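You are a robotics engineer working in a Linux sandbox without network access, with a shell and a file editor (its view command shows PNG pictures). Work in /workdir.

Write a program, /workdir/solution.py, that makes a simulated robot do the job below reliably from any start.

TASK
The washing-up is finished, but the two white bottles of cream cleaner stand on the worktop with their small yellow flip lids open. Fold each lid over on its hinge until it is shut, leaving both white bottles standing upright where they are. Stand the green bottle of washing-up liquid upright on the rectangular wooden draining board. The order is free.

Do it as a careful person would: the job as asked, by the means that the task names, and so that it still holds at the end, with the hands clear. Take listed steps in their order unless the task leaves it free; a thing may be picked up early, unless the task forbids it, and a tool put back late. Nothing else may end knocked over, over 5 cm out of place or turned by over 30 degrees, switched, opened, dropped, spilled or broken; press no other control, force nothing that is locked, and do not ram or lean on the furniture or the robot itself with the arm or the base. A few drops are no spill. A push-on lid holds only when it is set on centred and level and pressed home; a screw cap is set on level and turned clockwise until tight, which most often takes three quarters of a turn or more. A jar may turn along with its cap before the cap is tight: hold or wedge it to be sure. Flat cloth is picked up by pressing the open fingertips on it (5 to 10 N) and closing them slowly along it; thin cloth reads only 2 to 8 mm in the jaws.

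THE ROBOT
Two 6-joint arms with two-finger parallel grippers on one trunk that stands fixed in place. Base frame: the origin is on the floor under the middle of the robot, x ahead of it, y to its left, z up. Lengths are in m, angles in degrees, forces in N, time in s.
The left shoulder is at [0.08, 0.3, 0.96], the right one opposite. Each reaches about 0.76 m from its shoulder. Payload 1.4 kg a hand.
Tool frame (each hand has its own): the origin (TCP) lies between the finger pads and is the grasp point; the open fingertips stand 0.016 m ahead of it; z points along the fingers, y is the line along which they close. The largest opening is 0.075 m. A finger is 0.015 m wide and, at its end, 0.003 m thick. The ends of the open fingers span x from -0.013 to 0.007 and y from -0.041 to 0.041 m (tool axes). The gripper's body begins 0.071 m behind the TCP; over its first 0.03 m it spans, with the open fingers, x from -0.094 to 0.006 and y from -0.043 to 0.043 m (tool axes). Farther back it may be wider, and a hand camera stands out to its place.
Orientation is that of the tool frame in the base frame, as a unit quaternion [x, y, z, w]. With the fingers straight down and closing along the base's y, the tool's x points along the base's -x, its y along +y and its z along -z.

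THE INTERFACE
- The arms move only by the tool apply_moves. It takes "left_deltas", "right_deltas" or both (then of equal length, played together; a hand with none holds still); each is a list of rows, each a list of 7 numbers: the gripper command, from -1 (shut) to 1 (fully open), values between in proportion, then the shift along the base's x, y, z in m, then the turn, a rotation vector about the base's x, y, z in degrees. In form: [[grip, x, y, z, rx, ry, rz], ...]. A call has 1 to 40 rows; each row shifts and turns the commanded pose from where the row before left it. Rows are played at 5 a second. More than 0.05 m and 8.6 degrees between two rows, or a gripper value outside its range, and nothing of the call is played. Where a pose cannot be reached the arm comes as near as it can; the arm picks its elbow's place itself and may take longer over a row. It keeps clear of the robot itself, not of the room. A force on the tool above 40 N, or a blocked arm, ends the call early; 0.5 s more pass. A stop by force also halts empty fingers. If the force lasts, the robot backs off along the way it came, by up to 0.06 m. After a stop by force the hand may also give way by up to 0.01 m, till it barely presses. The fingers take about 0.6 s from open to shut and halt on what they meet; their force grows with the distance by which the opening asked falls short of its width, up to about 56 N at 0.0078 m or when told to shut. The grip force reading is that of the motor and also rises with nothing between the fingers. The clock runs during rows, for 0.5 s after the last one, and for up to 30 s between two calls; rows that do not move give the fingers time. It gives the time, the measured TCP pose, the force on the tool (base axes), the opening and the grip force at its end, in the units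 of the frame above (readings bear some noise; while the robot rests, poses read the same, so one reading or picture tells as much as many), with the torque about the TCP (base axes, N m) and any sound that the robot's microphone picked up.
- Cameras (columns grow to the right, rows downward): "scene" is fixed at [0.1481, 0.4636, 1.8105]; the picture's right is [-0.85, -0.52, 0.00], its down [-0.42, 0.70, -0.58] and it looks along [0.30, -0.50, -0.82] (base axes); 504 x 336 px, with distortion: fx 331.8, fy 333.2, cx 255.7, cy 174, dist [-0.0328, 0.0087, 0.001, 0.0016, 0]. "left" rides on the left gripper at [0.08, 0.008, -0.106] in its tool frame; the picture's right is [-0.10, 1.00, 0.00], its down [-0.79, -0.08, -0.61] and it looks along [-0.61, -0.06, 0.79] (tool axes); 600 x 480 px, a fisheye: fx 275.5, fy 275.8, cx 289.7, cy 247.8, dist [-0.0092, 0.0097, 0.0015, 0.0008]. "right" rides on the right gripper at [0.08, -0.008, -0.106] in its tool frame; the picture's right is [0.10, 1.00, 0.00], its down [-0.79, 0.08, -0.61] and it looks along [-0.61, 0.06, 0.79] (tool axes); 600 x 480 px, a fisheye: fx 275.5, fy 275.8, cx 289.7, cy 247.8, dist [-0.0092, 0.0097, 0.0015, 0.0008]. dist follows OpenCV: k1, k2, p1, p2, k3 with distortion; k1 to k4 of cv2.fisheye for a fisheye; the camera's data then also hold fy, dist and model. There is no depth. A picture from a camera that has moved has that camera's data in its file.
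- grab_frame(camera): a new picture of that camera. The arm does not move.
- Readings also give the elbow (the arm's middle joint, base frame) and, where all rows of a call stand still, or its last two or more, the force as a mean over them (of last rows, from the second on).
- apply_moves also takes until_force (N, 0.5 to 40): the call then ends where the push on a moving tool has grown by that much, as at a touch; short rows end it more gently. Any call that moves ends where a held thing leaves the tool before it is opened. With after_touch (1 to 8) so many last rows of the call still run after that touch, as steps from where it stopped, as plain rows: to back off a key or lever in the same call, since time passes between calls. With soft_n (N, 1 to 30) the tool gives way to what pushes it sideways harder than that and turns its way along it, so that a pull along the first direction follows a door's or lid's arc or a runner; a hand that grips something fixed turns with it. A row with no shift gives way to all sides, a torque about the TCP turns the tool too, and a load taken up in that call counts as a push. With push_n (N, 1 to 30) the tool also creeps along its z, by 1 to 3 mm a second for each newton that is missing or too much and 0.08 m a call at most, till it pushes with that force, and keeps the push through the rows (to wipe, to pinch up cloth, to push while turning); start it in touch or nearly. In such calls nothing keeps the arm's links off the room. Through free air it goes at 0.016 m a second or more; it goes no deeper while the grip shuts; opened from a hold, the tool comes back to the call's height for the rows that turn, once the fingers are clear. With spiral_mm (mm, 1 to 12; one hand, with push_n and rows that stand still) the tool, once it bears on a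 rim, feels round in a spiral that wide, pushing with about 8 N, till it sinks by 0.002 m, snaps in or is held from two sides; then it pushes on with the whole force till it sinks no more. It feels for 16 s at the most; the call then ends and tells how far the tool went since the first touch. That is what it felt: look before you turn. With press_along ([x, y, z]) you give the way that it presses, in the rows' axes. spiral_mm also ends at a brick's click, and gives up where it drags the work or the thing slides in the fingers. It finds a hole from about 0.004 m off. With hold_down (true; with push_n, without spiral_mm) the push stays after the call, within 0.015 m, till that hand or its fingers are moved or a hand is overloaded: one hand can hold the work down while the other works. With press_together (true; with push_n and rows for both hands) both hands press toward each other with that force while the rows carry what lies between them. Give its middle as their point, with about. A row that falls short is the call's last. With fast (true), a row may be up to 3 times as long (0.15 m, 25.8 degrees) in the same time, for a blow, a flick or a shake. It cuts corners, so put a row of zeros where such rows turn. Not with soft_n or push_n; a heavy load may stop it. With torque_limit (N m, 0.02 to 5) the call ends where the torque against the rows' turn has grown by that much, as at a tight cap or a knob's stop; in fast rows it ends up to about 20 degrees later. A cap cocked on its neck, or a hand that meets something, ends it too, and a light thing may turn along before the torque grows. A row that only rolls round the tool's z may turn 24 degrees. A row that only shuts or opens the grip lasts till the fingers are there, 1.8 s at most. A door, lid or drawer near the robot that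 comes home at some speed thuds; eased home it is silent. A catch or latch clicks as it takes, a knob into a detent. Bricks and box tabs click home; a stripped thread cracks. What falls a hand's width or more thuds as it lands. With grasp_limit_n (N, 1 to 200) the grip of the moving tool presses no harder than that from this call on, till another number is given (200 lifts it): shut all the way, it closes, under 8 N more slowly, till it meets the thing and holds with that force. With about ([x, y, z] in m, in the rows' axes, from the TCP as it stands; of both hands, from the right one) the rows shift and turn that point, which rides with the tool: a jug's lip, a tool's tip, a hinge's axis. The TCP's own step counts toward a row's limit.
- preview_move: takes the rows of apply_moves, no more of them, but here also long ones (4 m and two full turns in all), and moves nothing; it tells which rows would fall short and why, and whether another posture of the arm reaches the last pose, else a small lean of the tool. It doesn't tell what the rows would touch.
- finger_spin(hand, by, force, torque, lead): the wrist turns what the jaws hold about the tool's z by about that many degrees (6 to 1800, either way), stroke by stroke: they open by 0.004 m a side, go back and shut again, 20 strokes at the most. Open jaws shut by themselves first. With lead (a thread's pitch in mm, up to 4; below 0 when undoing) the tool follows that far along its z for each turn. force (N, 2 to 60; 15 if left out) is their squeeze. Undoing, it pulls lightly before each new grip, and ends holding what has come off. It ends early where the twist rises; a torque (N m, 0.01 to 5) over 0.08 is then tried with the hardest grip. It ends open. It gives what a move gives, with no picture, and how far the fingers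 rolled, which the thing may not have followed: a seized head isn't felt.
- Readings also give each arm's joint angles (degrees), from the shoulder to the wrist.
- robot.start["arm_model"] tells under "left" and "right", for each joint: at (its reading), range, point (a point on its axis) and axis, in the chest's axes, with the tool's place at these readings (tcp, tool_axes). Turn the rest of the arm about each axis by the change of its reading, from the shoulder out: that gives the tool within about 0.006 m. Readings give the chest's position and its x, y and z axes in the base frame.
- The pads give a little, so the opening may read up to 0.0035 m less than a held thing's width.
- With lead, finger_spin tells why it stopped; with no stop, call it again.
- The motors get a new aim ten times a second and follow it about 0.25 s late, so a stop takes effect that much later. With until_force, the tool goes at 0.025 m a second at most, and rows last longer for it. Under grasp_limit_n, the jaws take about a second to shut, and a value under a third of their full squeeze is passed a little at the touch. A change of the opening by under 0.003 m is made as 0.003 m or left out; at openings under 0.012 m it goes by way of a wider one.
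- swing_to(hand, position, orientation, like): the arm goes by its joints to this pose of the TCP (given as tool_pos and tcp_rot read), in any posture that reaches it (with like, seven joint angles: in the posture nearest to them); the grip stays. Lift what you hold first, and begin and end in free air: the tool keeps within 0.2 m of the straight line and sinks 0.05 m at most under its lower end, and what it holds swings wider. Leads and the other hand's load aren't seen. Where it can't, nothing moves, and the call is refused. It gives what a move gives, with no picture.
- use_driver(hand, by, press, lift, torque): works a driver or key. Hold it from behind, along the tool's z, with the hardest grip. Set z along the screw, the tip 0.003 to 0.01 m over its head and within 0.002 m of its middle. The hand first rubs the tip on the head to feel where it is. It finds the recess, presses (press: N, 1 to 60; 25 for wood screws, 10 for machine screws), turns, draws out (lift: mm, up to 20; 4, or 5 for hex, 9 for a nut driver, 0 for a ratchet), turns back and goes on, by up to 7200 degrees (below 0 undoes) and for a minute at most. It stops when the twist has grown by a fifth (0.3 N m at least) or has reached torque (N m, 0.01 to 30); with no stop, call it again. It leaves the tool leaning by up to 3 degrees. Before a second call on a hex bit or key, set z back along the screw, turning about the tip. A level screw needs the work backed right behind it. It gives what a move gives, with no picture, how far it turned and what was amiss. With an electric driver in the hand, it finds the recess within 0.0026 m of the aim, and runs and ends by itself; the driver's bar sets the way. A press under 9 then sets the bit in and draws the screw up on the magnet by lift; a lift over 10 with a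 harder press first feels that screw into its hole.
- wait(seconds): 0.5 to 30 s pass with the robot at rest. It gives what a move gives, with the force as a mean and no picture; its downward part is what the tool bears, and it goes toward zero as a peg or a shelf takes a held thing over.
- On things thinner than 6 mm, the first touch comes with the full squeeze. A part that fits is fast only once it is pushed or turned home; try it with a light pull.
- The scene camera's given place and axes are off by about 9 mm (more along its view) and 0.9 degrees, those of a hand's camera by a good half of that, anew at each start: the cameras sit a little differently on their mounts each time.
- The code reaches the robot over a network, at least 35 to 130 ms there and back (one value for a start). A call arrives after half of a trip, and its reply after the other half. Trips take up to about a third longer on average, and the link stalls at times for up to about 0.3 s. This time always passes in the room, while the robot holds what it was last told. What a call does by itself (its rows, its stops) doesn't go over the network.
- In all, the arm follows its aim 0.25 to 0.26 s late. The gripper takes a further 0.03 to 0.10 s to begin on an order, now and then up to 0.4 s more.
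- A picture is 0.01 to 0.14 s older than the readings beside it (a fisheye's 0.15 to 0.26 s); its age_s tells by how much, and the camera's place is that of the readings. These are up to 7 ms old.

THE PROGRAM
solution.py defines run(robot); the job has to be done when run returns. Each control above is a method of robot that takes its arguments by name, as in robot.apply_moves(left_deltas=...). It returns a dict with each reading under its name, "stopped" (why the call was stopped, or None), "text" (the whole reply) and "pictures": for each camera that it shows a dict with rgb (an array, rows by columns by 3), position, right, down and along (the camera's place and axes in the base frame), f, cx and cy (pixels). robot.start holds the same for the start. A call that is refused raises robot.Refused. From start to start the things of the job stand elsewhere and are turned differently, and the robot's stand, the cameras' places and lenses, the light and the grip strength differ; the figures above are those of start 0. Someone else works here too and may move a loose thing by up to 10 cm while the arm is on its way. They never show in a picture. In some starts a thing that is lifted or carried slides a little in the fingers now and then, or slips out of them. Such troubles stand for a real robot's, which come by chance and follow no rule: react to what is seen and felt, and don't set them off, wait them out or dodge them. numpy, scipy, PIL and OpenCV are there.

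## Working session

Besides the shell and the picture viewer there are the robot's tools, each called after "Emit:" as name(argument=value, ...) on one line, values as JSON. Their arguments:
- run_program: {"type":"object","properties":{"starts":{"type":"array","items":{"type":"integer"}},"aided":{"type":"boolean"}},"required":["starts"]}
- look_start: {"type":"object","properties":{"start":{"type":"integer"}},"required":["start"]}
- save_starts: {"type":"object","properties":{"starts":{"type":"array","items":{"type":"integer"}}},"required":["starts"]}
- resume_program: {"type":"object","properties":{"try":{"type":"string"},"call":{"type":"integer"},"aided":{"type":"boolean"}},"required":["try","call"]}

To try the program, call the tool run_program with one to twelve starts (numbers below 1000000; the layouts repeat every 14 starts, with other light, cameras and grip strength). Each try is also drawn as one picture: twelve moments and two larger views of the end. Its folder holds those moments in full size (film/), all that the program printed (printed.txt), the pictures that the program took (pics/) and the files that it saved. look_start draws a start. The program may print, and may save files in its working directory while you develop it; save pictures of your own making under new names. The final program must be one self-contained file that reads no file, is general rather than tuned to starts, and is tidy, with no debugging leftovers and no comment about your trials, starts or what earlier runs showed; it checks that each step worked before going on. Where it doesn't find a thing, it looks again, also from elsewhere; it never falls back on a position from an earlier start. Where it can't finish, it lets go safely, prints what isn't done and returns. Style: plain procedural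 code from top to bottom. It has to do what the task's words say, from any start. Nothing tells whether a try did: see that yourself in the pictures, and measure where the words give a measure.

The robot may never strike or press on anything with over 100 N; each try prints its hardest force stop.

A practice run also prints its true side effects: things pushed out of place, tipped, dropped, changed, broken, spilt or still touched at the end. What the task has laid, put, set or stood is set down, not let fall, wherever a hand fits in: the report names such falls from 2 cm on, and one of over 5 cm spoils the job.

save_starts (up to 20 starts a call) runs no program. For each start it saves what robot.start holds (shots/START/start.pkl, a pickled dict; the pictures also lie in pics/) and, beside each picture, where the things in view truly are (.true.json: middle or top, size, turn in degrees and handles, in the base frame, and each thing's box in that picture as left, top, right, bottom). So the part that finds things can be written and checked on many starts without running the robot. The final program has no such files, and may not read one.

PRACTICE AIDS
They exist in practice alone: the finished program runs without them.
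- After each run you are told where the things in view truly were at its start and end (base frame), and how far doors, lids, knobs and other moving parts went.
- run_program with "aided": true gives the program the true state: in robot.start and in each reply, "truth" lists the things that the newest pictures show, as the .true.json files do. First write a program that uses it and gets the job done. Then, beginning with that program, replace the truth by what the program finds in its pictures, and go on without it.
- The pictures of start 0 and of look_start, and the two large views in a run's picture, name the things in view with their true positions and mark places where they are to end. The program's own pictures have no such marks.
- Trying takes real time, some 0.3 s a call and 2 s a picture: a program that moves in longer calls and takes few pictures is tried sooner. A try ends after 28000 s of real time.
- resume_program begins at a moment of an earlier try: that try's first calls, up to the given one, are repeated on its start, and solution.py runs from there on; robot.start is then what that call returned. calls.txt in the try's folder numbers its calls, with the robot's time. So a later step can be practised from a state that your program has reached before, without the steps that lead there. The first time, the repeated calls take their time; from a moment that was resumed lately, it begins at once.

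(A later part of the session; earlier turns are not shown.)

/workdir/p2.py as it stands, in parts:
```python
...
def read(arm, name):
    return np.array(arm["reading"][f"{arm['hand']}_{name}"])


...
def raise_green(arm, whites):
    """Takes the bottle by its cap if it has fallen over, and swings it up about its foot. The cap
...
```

View /workdir/runs/049_start6/film.png

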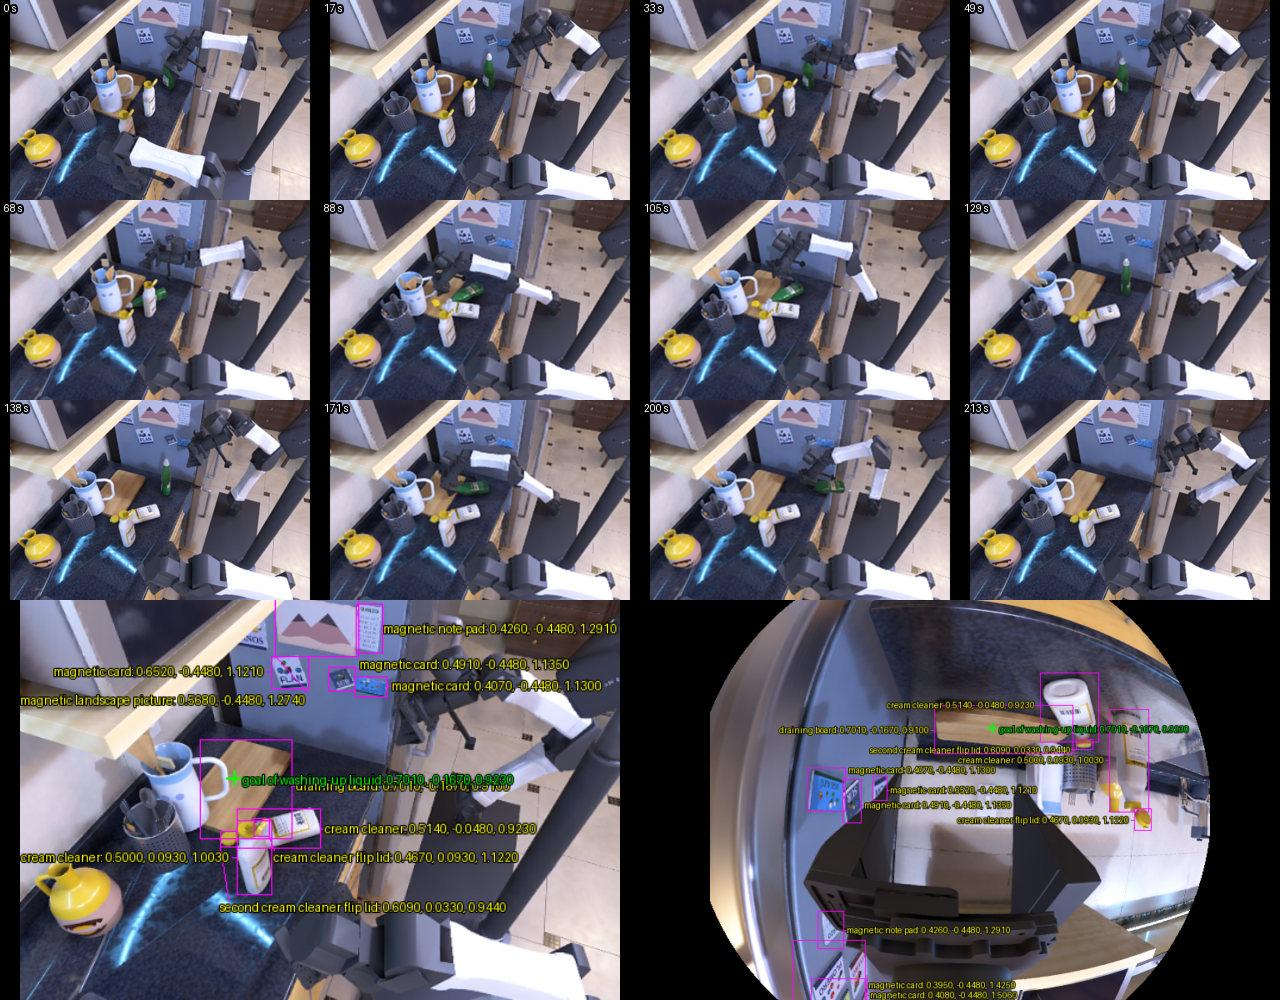

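```bash
cd /workdir && wc -l p1.py p2.py v038.py && cat p1.py
```

```text
  380 p1.py
  356 p2.py
  669 v038.py
 1405 total
"""Stands the washing-up liquid on the draining board and shuts the two flip lids."""
import cv2
import numpy as np
from scipy.ndimage import map_coordinates
from scipy.spatial import ConvexHull
from scipy.spatial.transform import Rotation

UP = np.array([0.0, 0.0, 1.0])
WORKTOP = 0.90
BOARD = np.array([0.34, 0.20, 0.02])
BOARD_TOP = WORKTOP + BOARD[2]

# A bottle's place is the middle of the top of its neck (green) or of its collar (white).
GREEN_HEIGHT = 0.196
WHITE_HEIGHT = 0.205
CAP_RADIUS = 0.0191
HINGE = np.array([-0.02, 0.0, 0.002])

# Sections through the green bottle: depth below its place, half width, half thickness.
GREEN_SECTIONS = np.array([
    [0.196, 0.0317, 0.0194], [0.193, 0.0382, 0.0244], [0.166, 0.0396, 0.0250],
    [0.146, 0.0373, 0.0213], [0.123, 0.0342, 0.0195], [0.096, 0.0392, 0.0249],
    [0.081, 0.0396, 0.0246], [0.066, 0.0377, 0.0240], [0.046, 0.0290, 0.0188],
    [0.026, 0.0199, 0.0162], [0.011, 0.0133, 0.0129], [0.000, 0.0116, 0.0120]])

# Outline of a finger as its hand's camera sees it, in tool axes from the pad's face.
FINGER = np.array([
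    [-0.0395, 0.0, -0.03], [-0.0057, 0.0, 0.0175], [0.0069, 0.0, 0.016],
    [0.0069, 0.0024, 0.016], [0.0084, 0.0062, -0.0126], [0.0084, 0.0177, -0.04]])

# What a white bottle shows: (colour, present or not, weight, points). A point is given from
# the bottle's place as (toward the camera, sideways, up) and is mirrored to the other side.
COLLAR = [
    ("yellow", True, 1.0, [(.018, .004, -.004), (.018, .004, -.011),
                           (.012, .015, -.004), (.012, .015, -.011)]),
    ("yellow", False, 1.0, [(0, .023, -.005), (0, .023, -.011), (0, .028, -.011)]),
    ("pale", True, 1.0, [(.018, .004, -.019), (.013, .012, -.021), (.02, .008, -.03)])]
BODY = [
    ("pale", True, 0.8, [(.02, .012, -.05), (.02, .012, -.1), (.02, .012, -.14)]),
    ("pale", True, 0.5, [(.022, .01, -.196)]),
    ("pale", False, 0.3, [(.045, .01, -.21)])]

OPEN, TOGETHER, SHUT = 1.0, -0.95, -1.0
SQUEEZE = 20                                        # newtons
STILL = np.zeros(6)
TIP = np.array([0.007, 0.0, 0.016])                 # the lower corner of the shut fingers
LOOKOUTS = [(-0.2, 5), (-0.27, 12), (-0.12, -5)]    # the right hand's y and heading in a survey

# Where the green bottle may stand, best first: along and across the board from its middle.
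SPOTS = [(0.09, 0.01), (0.09, 0.025), (0.1, 0.04), (0.115, 0.05)]
LIFT = 0.048                # how high it is carried
SAG, DROOP = 0.062, 10.5    # how far the arm sinks and the wrist dips under it

# Places of the fingertip in a cap's axes, and the lengths of the pushes that snap its lid home.
ON_LID, ABOVE_LID = np.array([0.008, 0.0, 0.005]), np.array([0.009, 0.0, 0.05])
STROKES = (0.06, 0.07, 0.08, 0.09, 0.105, 0.12, 0.135, 0.149)


# ---------------------------------------------------------------- pictures

def unit(vectors):
    return vectors / (np.linalg.norm(vectors, axis=-1, keepdims=True) + 1e-12)


def apart(places, other):
    """Level distance."""
    return np.linalg.norm(places[..., :2] - other[:2], axis=-1)


def turn_by(vector):
    """Rotation matrix of a rotation vector in degrees."""
    return Rotation.from_rotvec(vector, degrees=True).as_matrix()


def ramp(values, low, high):
    return np.clip((values - low) / (high - low), 0, 1)


def sample(image, pixels):
    """The image's values at the pixels; not a number outside it."""
    return map_coordinates(image, [pixels[..., 1], pixels[..., 0]], order=1, cval=np.nan)


def on_hand(view):
    return view["model"] == "fisheye"


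def project(view, points):
    x, y, z = np.moveaxis((points - view["position"]) @ view["axes"].T, -1, 0)
    k = view["dist"]
    if on_hand(view):
        radius = np.hypot(x, y) + 1e-12
        angle = np.arctan2(radius, z)
        scale = angle * np.polyval([k[3], k[2], k[1], k[0], 1], angle ** 2) / radius
    else:
        scale = np.polyval([k[1], k[0], 1], (x * x + y * y) / z ** 2) / z
    return np.stack([x * scale * view["f"] + view["cx"], y * scale * view["fy"] + view["cy"]], -1)


def view_of(picture):
    """A picture with its camera's axes and a map from 0 to 1 for each colour."""
    r, g, b = np.moveaxis(cv2.GaussianBlur(picture["rgb"].astype(np.float32), (0, 0), 0.8), 2, 0)
    top = np.maximum(r, np.maximum(g, b))
    green = ramp((g - np.maximum(r, 0.3 * r + 0.7 * b)) / (g + 12), 0.05, 0.15)
    yellowish = (np.minimum(r, g) - b) / (top + 12)
    yellow = ramp(yellowish, 0.26, 0.40)
    pale = ramp(top, 70, 110) * (1 - yellow) * (1 - green)
    warmth = (r - b) / (r + 12)
    wood = (ramp(warmth, 0.10, 0.17) * ramp(g / (r + 1), 0.99, 0.94)
            * ramp((g - b) / (r + 12), 0.35, 0.28) * ramp(r, 60, 90))
    dark = ramp(top, 115, 85) * ramp(warmth, 0.17, 0.10) * (1 - green)
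    axes = np.array([picture["right"], picture["down"], picture["along"]])
    return dict(picture, axes=axes, green=green, yellowish=yellowish, yellow=yellow, pale=pale,
                wood=wood, dark=dark)


def solve(misfit, start, spread, widths):
    """Robust least squares that keeps near the start; widths are the inlier bands in turn."""
    start, spread = np.array(start, float), np.array(spread, float)
    values = start.copy()
    for width in np.repeat(widths, 2):
        errors = misfit(values)
        slopes = np.array([(misfit(values + d / 100) - errors) * 100 for d in np.diag(spread)])
        weights = 1 / (width + errors ** 2 / width) ** 2
        normal = (slopes * weights) @ slopes.T + np.eye(len(values))
        pull = (start - values) / spread - slopes @ (weights * errors)
        values += spread * np.linalg.solve(normal, pull)
    return values, misfit(values)


def camera_mount(view, position, axes, opening):
    """Place and axes of a hand's camera in its tool frame, from the open fingers' outline."""
    origin, frame = (view["position"] - position) @ axes, view["axes"] @ axes
    points, ways = [], []
    for side in (1, -1):
        corners = FINGER * [1, side, 1] + [0, side * opening / 2, 0]
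        for a, b, count in zip(corners, corners[1:], (14, 3, 2, 10, 12)):
            points += [a + (b - a) * (i + 0.5) / count for i in range(count)]
            ways += [side * (b - a)] * count
    points, ways = np.array(points), np.array(ways)
    grey = cv2.GaussianBlur(view["rgb"].max(2).astype(np.float32), (0, 0), 0.8)
    soft = cv2.GaussianBlur(np.sqrt(grey), (0, 0), 2)

    def camera(error):
        return dict(view, position=origin + error[:3] @ frame, axes=frame @ turn_by(error[3:]).T)

    def outline(error):
        trial = camera(error)
        pixels = project(trial, points)
        along = unit(project(trial, points + ways / 100) - pixels)
        return pixels, along[:, ::-1] * [1, -1]

    def contrast(error):
        pixels, out = outline(error)
        rise = sample(soft, pixels + 5 * out) - sample(soft, pixels - 5 * out)
        return np.nansum(np.minimum(rise, 3))

    across, deep = np.linspace(-0.018, 0.018, 13), np.linspace(-0.042, 0.042, 15)
    error = max((np.array([x, y, z, 0, 0, 0]) for x in across for y in across for z in deep),
                key=contrast)
    for reach in (10, 6, 3):
        pixels, out = outline(error)
        steps = np.arange(-reach, reach, 0.1)[:, None, None]
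        rise = np.nan_to_num(sample(grey, pixels + (steps + 1) * out)
                             - sample(grey, pixels + (steps - 1) * out))
        edges, clear = pixels + steps[rise.argmax(0), 0] * out, rise.max(0) > 8
        error, left = solve(lambda e: ((outline(e)[0] - edges) * out).sum(1)[clear], error,
                            [0.02, 0.02, 0.03, 0.2, 0.2, 0.2], (reach / 2, reach / 4))
    found = camera(error)
    return (found["position"], found["axes"]), np.sum(np.abs(left) < 1) / len(points)


# ---------------------------------------------------------------- finding things

def grid(middle, span, step):
    ranges = [np.arange(m - s, m + s + 1e-6, step) for m, s in zip(middle, span)]
    return np.stack(np.meshgrid(*ranges, indexing="ij"), -1)


def probe(view, colour, places, points):
    """The colour's map at points given from each place as (toward the camera, sideways, up)."""
    toward = unit((view["position"] - places) * [1, 1, 0])
    frames = np.stack([toward, np.cross(UP, toward), np.tile(UP, (len(places), 1))], 1)
    points = np.vstack([points, np.array(points) * [1, -1, 1]])
    return sample(view[colour], project(view, places[:, None] + points @ frames))


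def likeness(view, pattern, places):
    """How well, from 0 to 1, the view shows the pattern at each of the places."""
    likely = sample(view["yellow"], project(view, places - 0.007 * UP)) > 0.5
    scores = likely.astype(float)
    for colour, present, weight, points in pattern:
        shown = probe(view, colour, places[likely], points)
        agreement = np.nan_to_num(shown if present else 1 - shown, nan=0.6).mean(1)
        scores[likely] *= 1 - weight * (1 - agreement)
    return scores


def edge_points(view, mask):
    """The rims of a mask's patches, to a fraction of a pixel."""
    mask = mask.astype(np.uint8)
    rims = cv2.findContours(mask, cv2.RETR_EXTERNAL, cv2.CHAIN_APPROX_NONE)[0]
    pixels = np.vstack(rims)[:, 0].astype(float)
    soft = cv2.GaussianBlur(mask.astype(np.float32), (0, 0), 1.5)
    out = unit(np.array([sample(soft, pixels - d) - sample(soft, pixels + d) for d in np.eye(2)]).T)
    steps = np.arange(-3, 4.1, 0.5)
    lines = pixels + steps[:, None, None] * np.nan_to_num(out)
    shades = np.stack([sample(view["rgb"][..., i].astype(np.float32), lines) for i in range(3)], -1)
    change = shades[-1] - shades[0]
    passed = np.clip(((shades - shades[0]) * change).sum(2) / ((change ** 2).sum(1) + 1e-6), 0, 1)
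    edges = pixels + (steps[-1] - 0.25 * (passed[1:] + passed[:-1]).sum(0))[:, None] * out
    return edges[np.isfinite(edges).all(1)]


def ring(a, b, height, x=0.0):
    angles = np.linspace(0, 2 * np.pi, 32, endpoint=False)
    return np.c_[x + a * np.cos(angles), b * np.sin(angles), np.full(32, height)]


def drum(radius, low, high, x=0.0):
    return np.vstack([ring(radius, radius, low, x), ring(radius, radius, high, x)])


def green_shape(values, from_above):
    """Convex pieces of the green body, and the white cap where it hides some of them."""
    rings = [ring(a, b, -depth) for depth, a, b in GREEN_SECTIONS]
    pieces = [np.vstack(rings[i:j + 1]) for i, j in ((0, 4), (4, 5), (5, 9), (9, 10), (10, 11))]
    return pieces, [drum(0.0145, 0, 0.016)] if from_above else []


def cap_shape(values, from_above):
    """Collar and lid of a white bottle, and the neck where it hides some of them."""
    lid = drum(CAP_RADIUS, -0.0018, 0.0076, 0.0194) @ turn_by([0, -values[6], 0]).T + HINGE
    collar, neck = drum(CAP_RADIUS, -0.0139, -0.0006), drum(0.0185, -0.04, -0.0139)
    return [collar, lid], [] if from_above else [neck]


def frame_of(values):
    """Axes of a fitted thing; its values are place, lean about x and y, heading, lid angle."""
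    return turn_by([values[3], values[4], 0]) @ turn_by(values[5] * UP)


def outline_distance(view, shape, values, pixels):
    """How far the pixels lie outside what is visible of the shape."""
    frame = frame_of(values)

    def beyond(piece):
        sides = ConvexHull(project(view, values[:3] + piece @ frame.T)).equations
        return (pixels @ sides[:, :2].T + sides[:, 2]).max(1)

    pieces, covers = shape(values, (view["position"] - values[:3]) @ frame[:, 2] > 0)
    distance = np.min([beyond(piece) for piece in pieces], 0)
    return np.max([distance] + [-beyond(cover) for cover in covers], 0)


def fit(view, edges, shape, start, spread, slack):
    """Fits the shape to edge points up to slack (m) off; also gives how many of them agree."""
    start = np.array(start, float)
    slack *= view["f"] / np.linalg.norm(start[:3] - view["position"])
    edges = edges[np.abs(outline_distance(view, shape, start, edges)) < 2 * slack]
    values, left = solve(lambda v: outline_distance(view, shape, v, edges), start, spread,
                         np.geomspace(slack, 0.8, 5))
    return values, np.sum(np.abs(left) < 1.5)


def best_fit(view, edges, shape, starts, spread, slacks):
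    """The best of the fits from these starts, and the length of outline that agrees with it."""
    values, count = max((fit(view, edges, shape, start, spread, slack)
                         for start in starts for slack in slacks), key=lambda found: found[1])
    return values, count * np.linalg.norm(values[:3] - view["position"]) / view["f"]


def seeds(view, place, near, span):
    """Places within near +- span to fit from. A thing that merges with what is behind it looks
    too big, so it may lie farther along its ray than it seems."""
    ray = place - view["position"]
    places = [place, place + 0.15 * ray, place + 0.3 * ray, np.array(near)]
    return [place for place in places if np.all(np.abs(place - near) < np.add(span, 0.01))]


def find_green(view, near, span):
    """Place, lean and heading of the green bottle within near +- span, or None."""
    places = grid(near, span, 0.006).reshape(-1, 3)
    places = places[sample(view["green"], project(view, places - 0.04 * UP)) > 0.5]
    if not len(places):
        return None
    depths = np.linspace(0.004, GREEN_HEIGHT - 0.002, 20)
    widths = np.interp(depths, GREEN_SECTIONS[::-1, 0], GREEN_SECTIONS[::-1, 1:].mean(1))
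    points = [(0.5 * w, share * w, -d) for d, w in zip(depths, widths) for share in (0.25, 0.75)]
    label = np.tile(np.repeat(depths > 0.1, 2), 2) * probe(view, "pale", places, points)
    evidence = np.nansum(2 * probe(view, "green", places, points) - 1 + label, 1)
    place = places[np.argmax(evidence / ((places - view["position"]) ** 2).sum(1))]
    starts = [[*seed, 0, 0, heading] for seed in seeds(view, place, near, span)
              for heading in (30, 90, 150)]
    spread = [0.02, 0.02, span[2] / 3 + 0.002, 2, 0.5, 40]
    edges = edge_points(view, view["green"] > 0.5)
    values, length = best_fit(view, edges, green_shape, starts, spread, [0.008])
    return values if length > (0.15 if span[0] > 0.2 else 0.09) else None


def find_fallen(view, before=None):
    """Place, lean and heading of the green bottle where it lies on its side, or None."""
    cells = grid([0.55, -0.2, WORKTOP + 0.035], [0.3, 0.4, 0], 0.005)[:, :, 0]
    green = cv2.GaussianBlur(np.nan_to_num(sample(view["green"], project(view, cells))), (0, 0), 8)
    if green.max() < 0.2:
        return None
    middle = cells[green > 0.5 * green.max()].mean(0)
    frames = {heading: turn_by(heading * UP) for heading in range(0, 360, 20)}
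    starts = [before] if before is not None else [
        [*(middle + 0.11 * frame[:, 0]), *(90 * frame[:2, 1]), heading + 90]
        for heading, frame in frames.items()]
    edges, spread = edge_points(view, view["green"] > 0.5), [0.02, 0.02, 0.01, 4, 4, 4]
    values, length = best_fit(view, edges, green_shape, starts, spread, [0.02, 0.008])
    LENGTH.append(length)
    return values if length > (0.22 if before is None else 0.07) else None


LENGTH = []


def find_cap(view, near, span, heading, angles):
    """Place, lean, heading and lid angle of a white bottle's cap, or None."""
    places = grid(near, span, 0.003).reshape(-1, 3)
    scores = likeness(view, COLLAR, places)
    if scores.max() < 0.4:
        return None
    best = places[scores.argmax()]
    beside = np.linalg.norm(np.cross(places - best, unit(best - view["position"])), axis=1)
    place = places[(beside < 0.01) & (scores > 0.9 * scores.max())].mean(0)
    starts = [[*seed, 0, 0, heading, angle] for seed in seeds(view, place, near, span)
              for angle in angles]
    spread = [0.015, 0.015, 0.015, 3, 3, 5, 20]
    edges = np.vstack([edge_points(view, view["yellowish"] > level) for level in (0.33, 0.16)])
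    values, length = best_fit(view, edges, cap_shape, starts, spread, [0.004, 0.0015])
    return values if length > (0.2 if values[6] > 110 else 0.12) else None


def aimed(view, seen, true):
    """The view with its camera turned so that the point seen at one place lies at the other."""
    turn = np.cross(unit(seen - view["position"]), unit(true - view["position"]))
    return dict(view, axes=view["axes"] @ turn_by(np.degrees(turn)).T)


def find_whites(views):
    """Places of the (up to two) white bottles on which the views agree best, from the left."""
    places = grid([0.55, 0, WORKTOP + WHITE_HEIGHT], [0.22, 0.6, 0.016], 0.004)
    total = 0
    for view in views:
        scores = likeness(view, COLLAR + BODY, places.reshape(-1, 3)).reshape(places.shape[:3])
        widened = cv2.dilate(scores.max(2), np.ones((7, 7)))
        total += cv2.GaussianBlur(widened, (0, 0), 2) / len(views)
    places, found = places.mean(2), []
    while len(found) < 2 and total.max() > 0.2:
        found.append(places[np.unravel_index(total.argmax(), total.shape)])
        total[apart(places, found[-1]) < 0.08] = 0
    return sorted(found, key=lambda place: -place[1])


def find_board(views):
    """Middle of the board and the way along it to the half that is free, or None. The scene camera
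    counts most, since a hand's slight roll skews what it sees of the board from low down."""
    cells = grid([0.7, 0, WORKTOP + BOARD[2] / 2], [0.3, 0.65, 0], 0.005)[:, :, 0]
    weights = [1 if on_hand(view) else 4 for view in views]

    def top_view(colour):
        maps = [np.nan_to_num(sample(view[colour], project(view, cells))) for view in views]
        return np.average(maps, 0, weights)

    wood, dark = top_view("wood"), top_view("dark")
    offsets = grid([0, 0, 0], [0.2, 0.2, 0], 0.005)[:, :, 0]
    frames = [turn_by(heading * UP) for heading in range(0, 180, 3)]
    covers = [np.all(np.abs(offsets @ frame.T) < BOARD / 2, 2) for frame in frames]
    scores = np.array([cv2.filter2D(wood - dark, -1, cover / cover.sum(),
                                    borderType=cv2.BORDER_CONSTANT) for cover in covers])
    if scores.max() < 0.15:
        return None
    best = scores.max((1, 2)).argmax()
    middle, way = cells[scores[best] > 0.97 * scores.max()].mean(0), frames[best][0]
    bare = [wood[apart(cells, middle + side * 0.09 * way) < 0.05].mean() for side in (1, -1)]
    return middle, way if bare[0] > bare[1] else -way
```

```bash
cd /workdir && cat p2.py
```

```text
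# ---------------------------------------------------------------- moving

def pointing(heading, dip):
    """Tool axes with the fingers toward the heading, dipped below level, the camera beneath."""
    return turn_by(heading * UP) @ turn_by([0, 90 + dip, 0])


def heading_of(way):
    return np.degrees(np.arctan2(way[1], way[0]))


def from_shoulder(arm, place):
    """Level distance and heading from the arm's shoulder to the place."""
    way = place[:2] - [0.06, 0.3 * arm["side"]]
    return np.linalg.norm(way), heading_of(way)


def within_reach(arm, place, height):
    """The place, drawn toward the shoulder until a level hand at this height gets over it."""
    distance, heading = from_shoulder(arm, place)
    return place - max(0, distance - 0.708 + 0.55 * (height - 1.21)) * pointing(heading, 0)[:, 2]


def read(arm, name):
    return np.array(arm["reading"][f"{arm['hand']}_{name}"])


def pose(arm):
    return read(arm, "tool_pos"), Rotation.from_quat(read(arm, "tcp_rot")).as_matrix()


def play(arm, rows, **options):
    """Plays rows of shift and turn; tells whether they ran to their end."""
    rows = [[arm["grip"], *map(float, row)] for row in rows]
    for first in range(0, len(rows), 40):
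        options[arm["hand"] + "_deltas"] = rows[first:first + 40]
        arm["reading"] = arm["robot"].apply_moves(**options)
        arm["clicked"] |= "click" in str(arm["reading"].get("heard"))
        if arm["reading"]["stopped"]:
            return False
    return True


def leg(start, end, step):
    """Rows that lead from one pose to another."""
    shift = end[0] - start[0]
    turn = Rotation.from_matrix(end[1] @ start[1].T).as_rotvec(degrees=True)
    count = int(max(np.linalg.norm(shift) / step, np.linalg.norm(turn) / 7)) + 1
    return [np.r_[shift, turn] / count] * count


def move(arm, position, axes, step=0.03, within=0.02):
    """Moves the tool by what it is read to lack, until it is within the given distance."""
    for _ in range(4):
        if not play(arm, leg(pose(arm), (position, axes), step) + [STILL]):
            return False
        if np.linalg.norm((pose(arm)[0] - position) * [1, 1, 0.7]) < within:
            break
    return True


def set_grip(arm, grip):
    if grip != arm["grip"]:
        arm["grip"] = grip
        play(arm, [STILL] * 4, grasp_limit_n=SQUEEZE)


def look(arm):
    view = view_of(arm["robot"].grab_frame(camera=arm["hand"])["pictures"][arm["hand"]])
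    position, axes = pose(arm)
    if arm["mount_share"] < 0.88 and arm["grip"] == OPEN:
        mount, share = camera_mount(view, position, axes, read(arm, "grip_width"))
        if share > arm["mount_share"]:
            arm["mount"], arm["mount_share"] = mount, share
    return dict(view, position=position + axes @ arm["mount"][0], axes=arm["mount"][1] @ axes.T)


def rest(arm):
    move(arm, np.array([0.27, 0.28 * arm["side"], 1.14]), pointing(min(0, -30 * arm["side"]), 38))


def unfold(arm):
    """From hanging fingers to the resting place, keeping off the worktop's edge."""
    (x, y, z), axes = pose(arm)
    dip = -np.degrees(np.arcsin(axes[2, 2]))
    move(arm, np.array([x - 0.035, y, max(z, 0.95) + 0.06]), pointing(0, min(75, dip - 5)))
    move(arm, np.array([min(x - 0.035, 0.4), y, 1.12]), pointing(0, 50))
    rest(arm)


def clear_heading(wanted, place, whites):
    """The heading nearest to the wanted one at which a hand at the place clears these bottles."""
    def room(heading):
        line = place[:3] + np.linspace(-0.3, 0, 31)[:, None] * pointing(heading, 0)[:, 2]
        return min([0.095] + [apart(line, white).min() for white in whites])

    return max(wanted + np.array([0, 10, -10, 20, -20, 30, -30]), key=room)


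# ---------------------------------------------------------------- the survey

def survey(left, right, foot, attempt):
    """The green bottle, the white bottles and the board. The green bottle, whose foot is at the
    given height, serves to bring the cameras' aims into agreement."""
    y, heading = LOOKOUTS[attempt % len(LOOKOUTS)]
    rest(right)
    views = [look(right), view_of(right["robot"].grab_frame(camera="scene")["pictures"]["scene"])]
    if attempt:
        move(left, np.array([0.27, y + 0.45, 1.22]), pointing(heading - 45, 38))
    views.append(look(left))
    if attempt:
        rest(left)
    move(right, np.array([0.31, y, 1.22]), pointing(heading, 38))
    views.append(look(right))

    height = foot + GREEN_HEIGHT
    greens = [find_green(view, [0.55, -0.1, height], [0.3, 0.6, 0.06 if on_hand(view) else 0])
              for view in views]
    green = next((greens[i] for i in (3, 0, 2, 1) if greens[i] is not None), None)
    if green is not None:
        if greens[0] is not None and apart(greens[0], green) > 0.03:
            return None, [], None
        views = [aimed(view, seen[:3] - 0.1 * UP, np.r_[green[:2], height - 0.1])
                 for view, seen in zip(views, greens) if seen is not None]
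    return green, find_whites(views), find_board(views)


# ---------------------------------------------------------------- the green bottle

def grasp_green(arm, green, whites):
    """Closes in on the bottle, look by look, and takes its cap; tells whether it is held. The hand
    leans as the bottle seems to, which is the readings' error, so that the bottle hangs plumb."""
    leans = []
    for gap, dip, span in [(0.14, 30, 0.12), (0.075, 0, 0.03)] + [(0, 0, 0.015)] * 3:
        leans.append(green[3:5])
        heading = clear_heading(from_shoulder(arm, green)[1], green, whites)
        place = green[:3] - gap * pointing(heading, 0)[:, 2] + (0.025 if dip else -0.002) * UP
        axes = turn_by([*np.mean(leans, 0), 0]) @ pointing(heading, dip)
        if not move(arm, place, axes, 0.03 if gap else 0.015, 0.003 + gap / 10):
            return False
        seen = find_green(look(arm), green[:3], [span, span, min(span, 0.03)])
        if seen is None or apart(seen, green) > 0.035:
            return False
        green = seen
        if np.linalg.norm(green[:3] - pose(arm)[0]) < 0.009:
            set_grip(arm, SHUT)
            return 0.022 < read(arm, "grip_width") < 0.036
    return False


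def route(start, end, whites):
    """Places from start to end that keep off the white bottles."""
    places = np.linspace(start, end, 7)
    for white in whites:
        away = (places[1:-1] - white) * [1, 1, 0]
        places[1:-1] += unit(away) * np.maximum(0.13 - np.linalg.norm(away, axis=1), 0)[:, None]
    return places


def sweep(arm, stations):
    """Takes the held bottle through stations of place, axes, share of its weight borne and step;
    tells whether it got there. There is no pause, because the soft arm hangs so far below its aim
    under the load that a pause can count as a blocked arm."""
    aim, rows = pose(arm), []
    for place, axes, load, step in stations:
        before, aim = aim, (place + load * SAG * UP, axes @ turn_by([0, -load * DROOP, 0]))
        rows += leg(before, aim, step)
    play(arm, rows)
    return read(arm, "grip_width") > 0.02 and np.linalg.norm(pose(arm)[0] - aim[0]) < 0.045


def carry_green(arm, spot, higher, whites):
    """Carries the held bottle low to the spot, which lies so much higher, and stands it there."""
    start, axes = pose(arm)
    end = np.r_[within_reach(arm, spot, start[2] + LIFT + SAG)[:2], start[2]]
    stations = [(start, axes, 1, 0.022)]
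    for place in route(start, end, whites):
        heading = clear_heading(from_shoulder(arm, place)[1], place, whites)
        axes = turn_by((heading - heading_of(axes[:, 2])) * UP) @ axes
        stations.append((place + LIFT * UP, axes, 1, 0.02))
    end = end + higher * UP
    return sweep(arm, stations + [(end, axes, 0.8, 0.011), (end, axes, -0.1, 0.015)])


def let_go(arm):
    """Opens the hand by halves, draws it back along its fingers and rests it."""
    if arm["grip"] == SHUT:
        set_grip(arm, 0.1)
    set_grip(arm, OPEN)
    position, axes = pose(arm)
    back = np.clip(position[0] - 0.34, 0.05, 0.4) * unit(axes[:, 2] * [-1, -1, 0])
    move(arm, position + back, axes)
    rest(arm)


def raise_green(arm, whites):
    """Takes the bottle by its cap if it has fallen over, and swings it up about its foot. The cap
    first turns between the pads as on a hinge; then the hand turns with it."""
    move(arm, np.array([0.32, -0.24, 1.17]), pointing(0, 52))
    fallen = None
    for gap, dip in ((0.1, 48), (0, 55)):
        fallen = find_fallen(look(arm), fallen)
        if fallen is None:
            return
        way = frame_of(fallen)[:, 2]
        line = fallen[:3] - np.linspace(-0.008, GREEN_HEIGHT, 10)[:, None] * way
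        outward = from_shoulder(arm, line[-1])[1]
        twist = (outward - heading_of(way) + 90) % 180 - 90
        axes = turn_by(0.15 * twist * way) @ pointing(outward - twist, dip)
        if any(apart(line, white).min() < 0.07 for white in whites):
            return
        above = line[0] + gap * (0.5 * UP - axes[:, 2])
        move(arm, above, axes, 0.03 if gap else 0.015, 0.004 + gap / 2)
    set_grip(arm, SHUT)
    if 0.022 < read(arm, "grip_width") < 0.036:
        pivot, away, stations = line[-1] - 0.022 * UP, np.sign(way @ axes[:, 2]), []
        for share in np.linspace(0, 1, 25):
            turn = turn_by(share * np.degrees(np.arccos(way[2])) * unit(np.cross(way, UP)))
            dip = np.interp(share, [0, 0.55, 1], [55, 15 + 25 * away, 15 - 15 * away])
            axes = turn_by(max(share, 0.15) * twist * turn @ way) @ pointing(outward - twist, dip)
            stations.append((pivot + turn @ (line[0] - pivot), axes, max(0.4, 0.9 * share), 0.022))
        sweep(arm, stations + [(stations[-1][0], axes, -0.1, 0.015)])
    let_go(arm)


def stand_green(left, right):
    """Stands the green bottle on the board; gives whether that worked, and the white bottles."""
    foot, misses, whites, free = WORKTOP, 0, [], np.zeros(3)
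    for _ in range(12):
        green, found, board = survey(left, right, foot, misses)
        whites = max(found, whites, key=len)
        if green is None:
            raise_green(right, whites)
        if green is None or board is None or (len(whites) < 2 and misses < 2):
            misses += 1
            continue
        middle, along = board
        free = along if along @ free >= 0 else -along
        nearer = np.cross(UP, free) * -np.sign(np.cross(UP, free)[0])
        if np.all(np.abs(np.array([free, nearer]) @ (green[:3] - middle)) < BOARD[:2] / 2 - 0.02):
            return True, whites
        spot = min((middle + a * free + b * nearer for a, b in SPOTS),
                   key=lambda place: max(from_shoulder(right, place)[0], 0.69))
        if grasp_green(right, green, whites) and carry_green(right, spot, BOARD_TOP - foot, whites):
            foot = BOARD_TOP
        let_go(right)
    return False, whites


# ---------------------------------------------------------------- the lids

def tip_to(arm, cap, offset, axes, step=0.03, within=0.02):
    """Brings the shut fingers' tip to an offset from the cap, given in the cap's own axes."""
    return move(arm, cap[:3] + frame_of(cap) @ offset - axes @ TIP, axes, step, within)


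def look_at_cap(arm, cap, span, angles=(5, 50, 85, 120)):
    return find_cap(look(arm), cap[:3], [span, span, min(span, 0.045)], cap[5], angles)


def is_shut(arm, cap):
    """A lid on its catch is only a few degrees open: without a click it has to look quite flat."""
    return cap is not None and cap[6] < (8 if arm["clicked"] else 1.5)


def raise_lid(arm, cap, axes):
    """Pushes the open lid upright from behind; gives the cap as then seen, or None if the lid did
    not follow. The finger rises with the rim, since a level push can jam and lean the bottle."""
    if not (tip_to(arm, cap, [-0.07, 0, -0.01], axes, within=0.004)
            and tip_to(arm, cap, [-0.028, 0, 0.028], axes, 0.006)):
        return None
    seen = look_at_cap(arm, cap, 0.02)
    return np.r_[seen[:3], cap[3:]] if seen is not None and seen[6] < 105 else None


def press_lid(arm, cap, axes):
    """Folds the upright lid onto its catch and snaps it home by a short push, brisker each time."""
    if not (tip_to(arm, cap, [-0.015, 0, 0.028], axes, 0.005)
            and tip_to(arm, cap, [0.006, 0, 0.022], axes, 0.005, 0.004)):
        return
    for stroke in STROKES:
        tip_to(arm, cap, ON_LID, axes, 0.006)
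        tip_to(arm, cap, ABOVE_LID, axes, within=0.008)
        seen = look_at_cap(arm, cap, 0.012, (5, 25))
        if seen is None or is_shut(arm, seen) or seen[6] > 45:
            return
        cap = np.r_[np.clip(seen[:3], cap[:3] - 0.004, cap[:3] + 0.004), cap[3:]]
        if tip_to(arm, cap, ABOVE_LID, axes, within=0.003):
            down = np.r_[-stroke * UP, 0, 0, 0]
            play(arm, [down, STILL, -down], fast=True)
        if arm["clicked"]:
            return


def shut_lid(arm, place, others):
    """Shuts the lid of the white bottle near the place; tells whether it is shut."""
    heading = clear_heading(from_shoulder(arm, place)[1], place, others)
    move(arm, place - 0.15 * pointing(heading, 0)[:, 2] + 0.05 * UP, pointing(heading, 28))
    cap = look_at_cap(arm, np.r_[place, 0, 0, 0], 0.06)
    if cap is None:
        return False

    # With the hand side-on, the wrist gives way least under a downward push.
    axes = pointing(clear_heading(from_shoulder(arm, cap)[1] - 40 * arm["side"], cap, others), 8)
    beside = np.array([-0.055, 0, 0.035]) - 0.05 * axes[:, 2]
    tip_to(arm, cap, beside, axes, within=0.006)
    cap = look_at_cap(arm, cap, 0.035)
    if cap is None or is_shut(arm, cap):
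        return cap is not None
    set_grip(arm, TOGETHER)
    arm["clicked"] = False
    raised = raise_lid(arm, cap, axes)
    if raised is not None:
        press_lid(arm, raised, axes)
        tip_to(arm, raised, ABOVE_LID, axes)
    tip_to(arm, cap, beside + 0.01 * UP, axes)
    return is_shut(arm, look_at_cap(arm, cap, 0.02))


def shut_lids(left, right, whites, standing):
    """Shuts the left lid, then the right one; gives the names of those that stay open."""
    still_open = []
    for index, name in enumerate(("left", "right")):
        left["clicked"] = right["clicked"] = False
        for attempt in range(4):
            if attempt or len(whites) < 2:
                found = survey(left, right, BOARD_TOP if standing else WORKTOP, attempt)[1]
                whites = max(found, whites, key=len)
                rest(right)
            if index >= len(whites):
                continue
            place, others = whites[index], whites[:index] + whites[index + 1:]
            arm = right if index and standing and from_shoulder(right, place)[0] < 0.6 else left
            shut = shut_lid(arm, place, others)
            rest(arm)
            set_grip(arm, OPEN)
            if shut:
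                break
        else:
            still_open.append(name)
    return still_open


def run(robot):
    common = dict(robot=robot, reading=robot.start, grip=OPEN, mount_share=-1, clicked=False)
    left, right = dict(common, hand="left", side=1), dict(common, hand="right", side=-1)
    unfold(right)
    unfold(left)
    standing, whites = stand_green(left, right)
    rest(right)
    if not standing:
        print("Not done: the green bottle does not stand on the draining board.")
    for name in shut_lids(left, right, whites, standing):
        print(f"Not done: the lid of the {name} white bottle is not shut.")
```

```bash
cd /workdir && cp p1.py p1_right.py && cp p2.py p2_right.py && python3 - <<'E'
import re
s=open('p1.py').read()
a=s.index('def find_fallen'); b=s.index('def find_cap')
s=s[:a]+s[b:]
open('p1.py','w').write(s)
s=open('p2.py').read()
a=s.index('def raise_green'); b=s.index('def stand_green')
s=s[:a]+s[b:]
s=s.replace("""        if green is None:
            raise_green(right, whites)
""","")
open('p2.py','w').write(s)
E
diff p1.py p1_038.py; diff p2.py p2_038.py; grep -n find_fallen dbg.py; cat smoke.py | head -60
```

```text
44d43
< SQUEEZE = 20                                        # newtons
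251c250
<     pieces, covers = shape(values, (view["position"] - values[:3]) @ frame[:, 2] > 0)
---
>     pieces, covers = shape(values, view["position"][2] > values[2])
10,13d9
< def heading_of(way):
<     return np.degrees(np.arctan2(way[1], way[0]))
< 
< 
16,17c12,13
<     way = place[:2] - [0.06, 0.3 * arm["side"]]
<     return np.linalg.norm(way), heading_of(way)
---
>     x, y = place[0] - 0.06, place[1] - 0.3 * arm["side"]
>     return np.hypot(x, y), np.degrees(np.arctan2(y, x))
67c63
<         play(arm, [STILL] * 4, grasp_limit_n=SQUEEZE)
---
>         play(arm, [STILL] * 4)
133,135c129
<     """Closes in on the bottle, look by look, and takes its cap; tells whether it is held. The hand
<     leans as the bottle seems to, which is the readings' error, so that the bottle hangs plumb."""
<     leans = []
---
>     """Closes in on the bottle, look by look, and takes its cap; tells whether it is held."""
137d130
<         leans.append(green[3:5])
140,141c133
<         axes = turn_by([*np.mean(leans, 0), 0]) @ pointing(heading, dip)
<         if not move(arm, place, axes, 0.03 if gap else 0.015, 0.003 + gap / 10):
---
>         if not move(arm, place, pointing(heading, dip), 0.03 if gap else 0.015, 0.003 + gap / 10):
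162,165c154,157
< def sweep(arm, stations):
<     """Takes the held bottle through stations of place, axes, share of its weight borne and step;
<     tells whether it got there. There is no pause, because the soft arm hangs so far below its aim
<     under the load that a pause can count as a blocked arm."""
---
> def carry_green(arm, spot, higher, whites):
>     """Lifts the held bottle, carries it low to the spot, which lies so much higher, and stands it
>     there; tells whether it got there. It is one sweep, because the soft arm hangs so far below its
>     aim under the load that a pause can count as a blocked arm."""
167,168c159,167
<     for place, axes, load, step in stations:
<         before, aim = aim, (place + load * SAG * UP, axes @ turn_by([0, -load * DROOP, 0]))
---
>     height = aim[0][2]
>     places = route(aim[0], np.r_[within_reach(arm, spot, height + LIFT + SAG)[:2], height], whites)
>     stations = [(places[0], 0, 1, 0.022),
>                 *((place, LIFT, 1, 0.02) for place in places),
>                 (places[-1], higher, 0.8, 0.011),
>                 (places[-1], higher, -0.1, 0.015)]
>     for place, rise, load, step in stations:
>         heading = clear_heading(from_shoulder(arm, place)[1], place, whites)
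>         before, aim = aim, (place + (rise + load * SAG) * UP, pointing(heading, -load * DROOP))
172,184d170
< 
< 
< def carry_green(arm, spot, higher, whites):
<     """Carries the held bottle low to the spot, which lies so much higher, and stands it there."""
<     start, axes = pose(arm)
<     end = np.r_[within_reach(arm, spot, start[2] + LIFT + SAG)[:2], start[2]]
<     stations = [(start, axes, 1, 0.022)]
<     for place in route(start, end, whites):
<         heading = clear_heading(from_shoulder(arm, place)[1], place, whites)
<         axes = turn_by((heading - heading_of(axes[:, 2])) * UP) @ axes
<         stations.append((place + LIFT * UP, axes, 1, 0.02))
<     end = end + higher * UP
<     return sweep(arm, stations + [(end, axes, 0.8, 0.011), (end, axes, -0.1, 0.015)])
42:for _n in ("find_green", "find_fallen", "find_cap", "find_whites", "find_board", "camera_mount"):
# smoke.py [run] : runs solution.py against a perfect arm that replays the stored pictures of a run
import sys,glob,pickle,os,runpy,numpy as np,collections
from scipy.spatial.transform import Rotation as Ro
run=sys.argv[1] if len(sys.argv)>1 else '019_start5'
P=[(int(f.split('/v')[-1][:-4]),pickle.load(open(f,'rb'))) for f in glob.glob(f'/workdir/runs/{run}/v*.pkl')]; P.sort(key=lambda x:x[0])
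def cam(d):
    if d['pic']['model']!='fisheye': return 'scene'
    return min(('left','right'),key=lambda h:np.linalg.norm(np.array(d['r'][h+'_tool_pos'])-d['pic']['position']))
class Robot:
    def __init__(s):
        s.r={'stopped':None,'time':0}; s.k=0; s.n=0; s.carried=False
        for h,y in(('left',.3),('right',-.3)): s.r.update({h+'_tool_pos':[.306,y,.886],h+'_tcp_rot':[0,1,0,0],h+'_grip_width':.075,h+'_wrist_force':[0,0,0],h+'_grasp_force':0})
        s.start=dict(s.r)
    def apply_moves(s,**k):
        s.n+=1; s.r['heard']='click' if k.get('fast') else None
        for h in('left','right'):
            for row in k.get(h+'_deltas',[]):
                f=3 if k.get('fast') else 1
                assert len(row)==7 and np.linalg.norm(row[1:4])<=.05*f and np.linalg.norm(row[4:])<=8.6*f and len(k[h+'_deltas'])<=40,row
                p=np.array(s.r[h+'_tool_pos'])+row[1:4]; s.r[h+'_tool_pos']=list(p)
                s.r[h+'_tcp_rot']=list((Ro.from_rotvec(row[4:],degrees=True)*Ro.from_quat(s.r[h+'_tcp_rot'])).as_quat())
                s.r[h+'_grip_width']=.029 if row[0]==-1 else .0375*(row[0]+1)
        return dict(s.r)
    def grab_frame(s,camera):
        def cost(kd):
            k,d=kd
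            c=0.0002*abs(k-s.k-1)+(0.01 if k<s.k else 0)
            if camera!='scene': c+=np.linalg.norm(np.array(d['r'][camera+'_tool_pos'])-s.r[camera+'_tool_pos'])+abs(d['r'][camera+'_grip_width']-s.r[camera+'_grip_width'])
            return c
        k,d=min([x for x in P if cam(x[1])==camera],key=cost); s.k=k; print(camera[0]+str(k),end=' ',flush=True)
        pic=dict(d['pic'])
        if camera!='scene': pic['position']=np.array(pic['position'])-d['r'][camera+'_tool_pos']+s.r[camera+'_tool_pos']
        return {'pictures':{camera:pic}}
os.makedirs('/tmp/smoke',exist_ok=True); os.chdir('/tmp/smoke')
r=Robot(); runpy.run_path('/workdir/solution.py')['run'](r); print('\nsmoke done',r.n,'moves')
```

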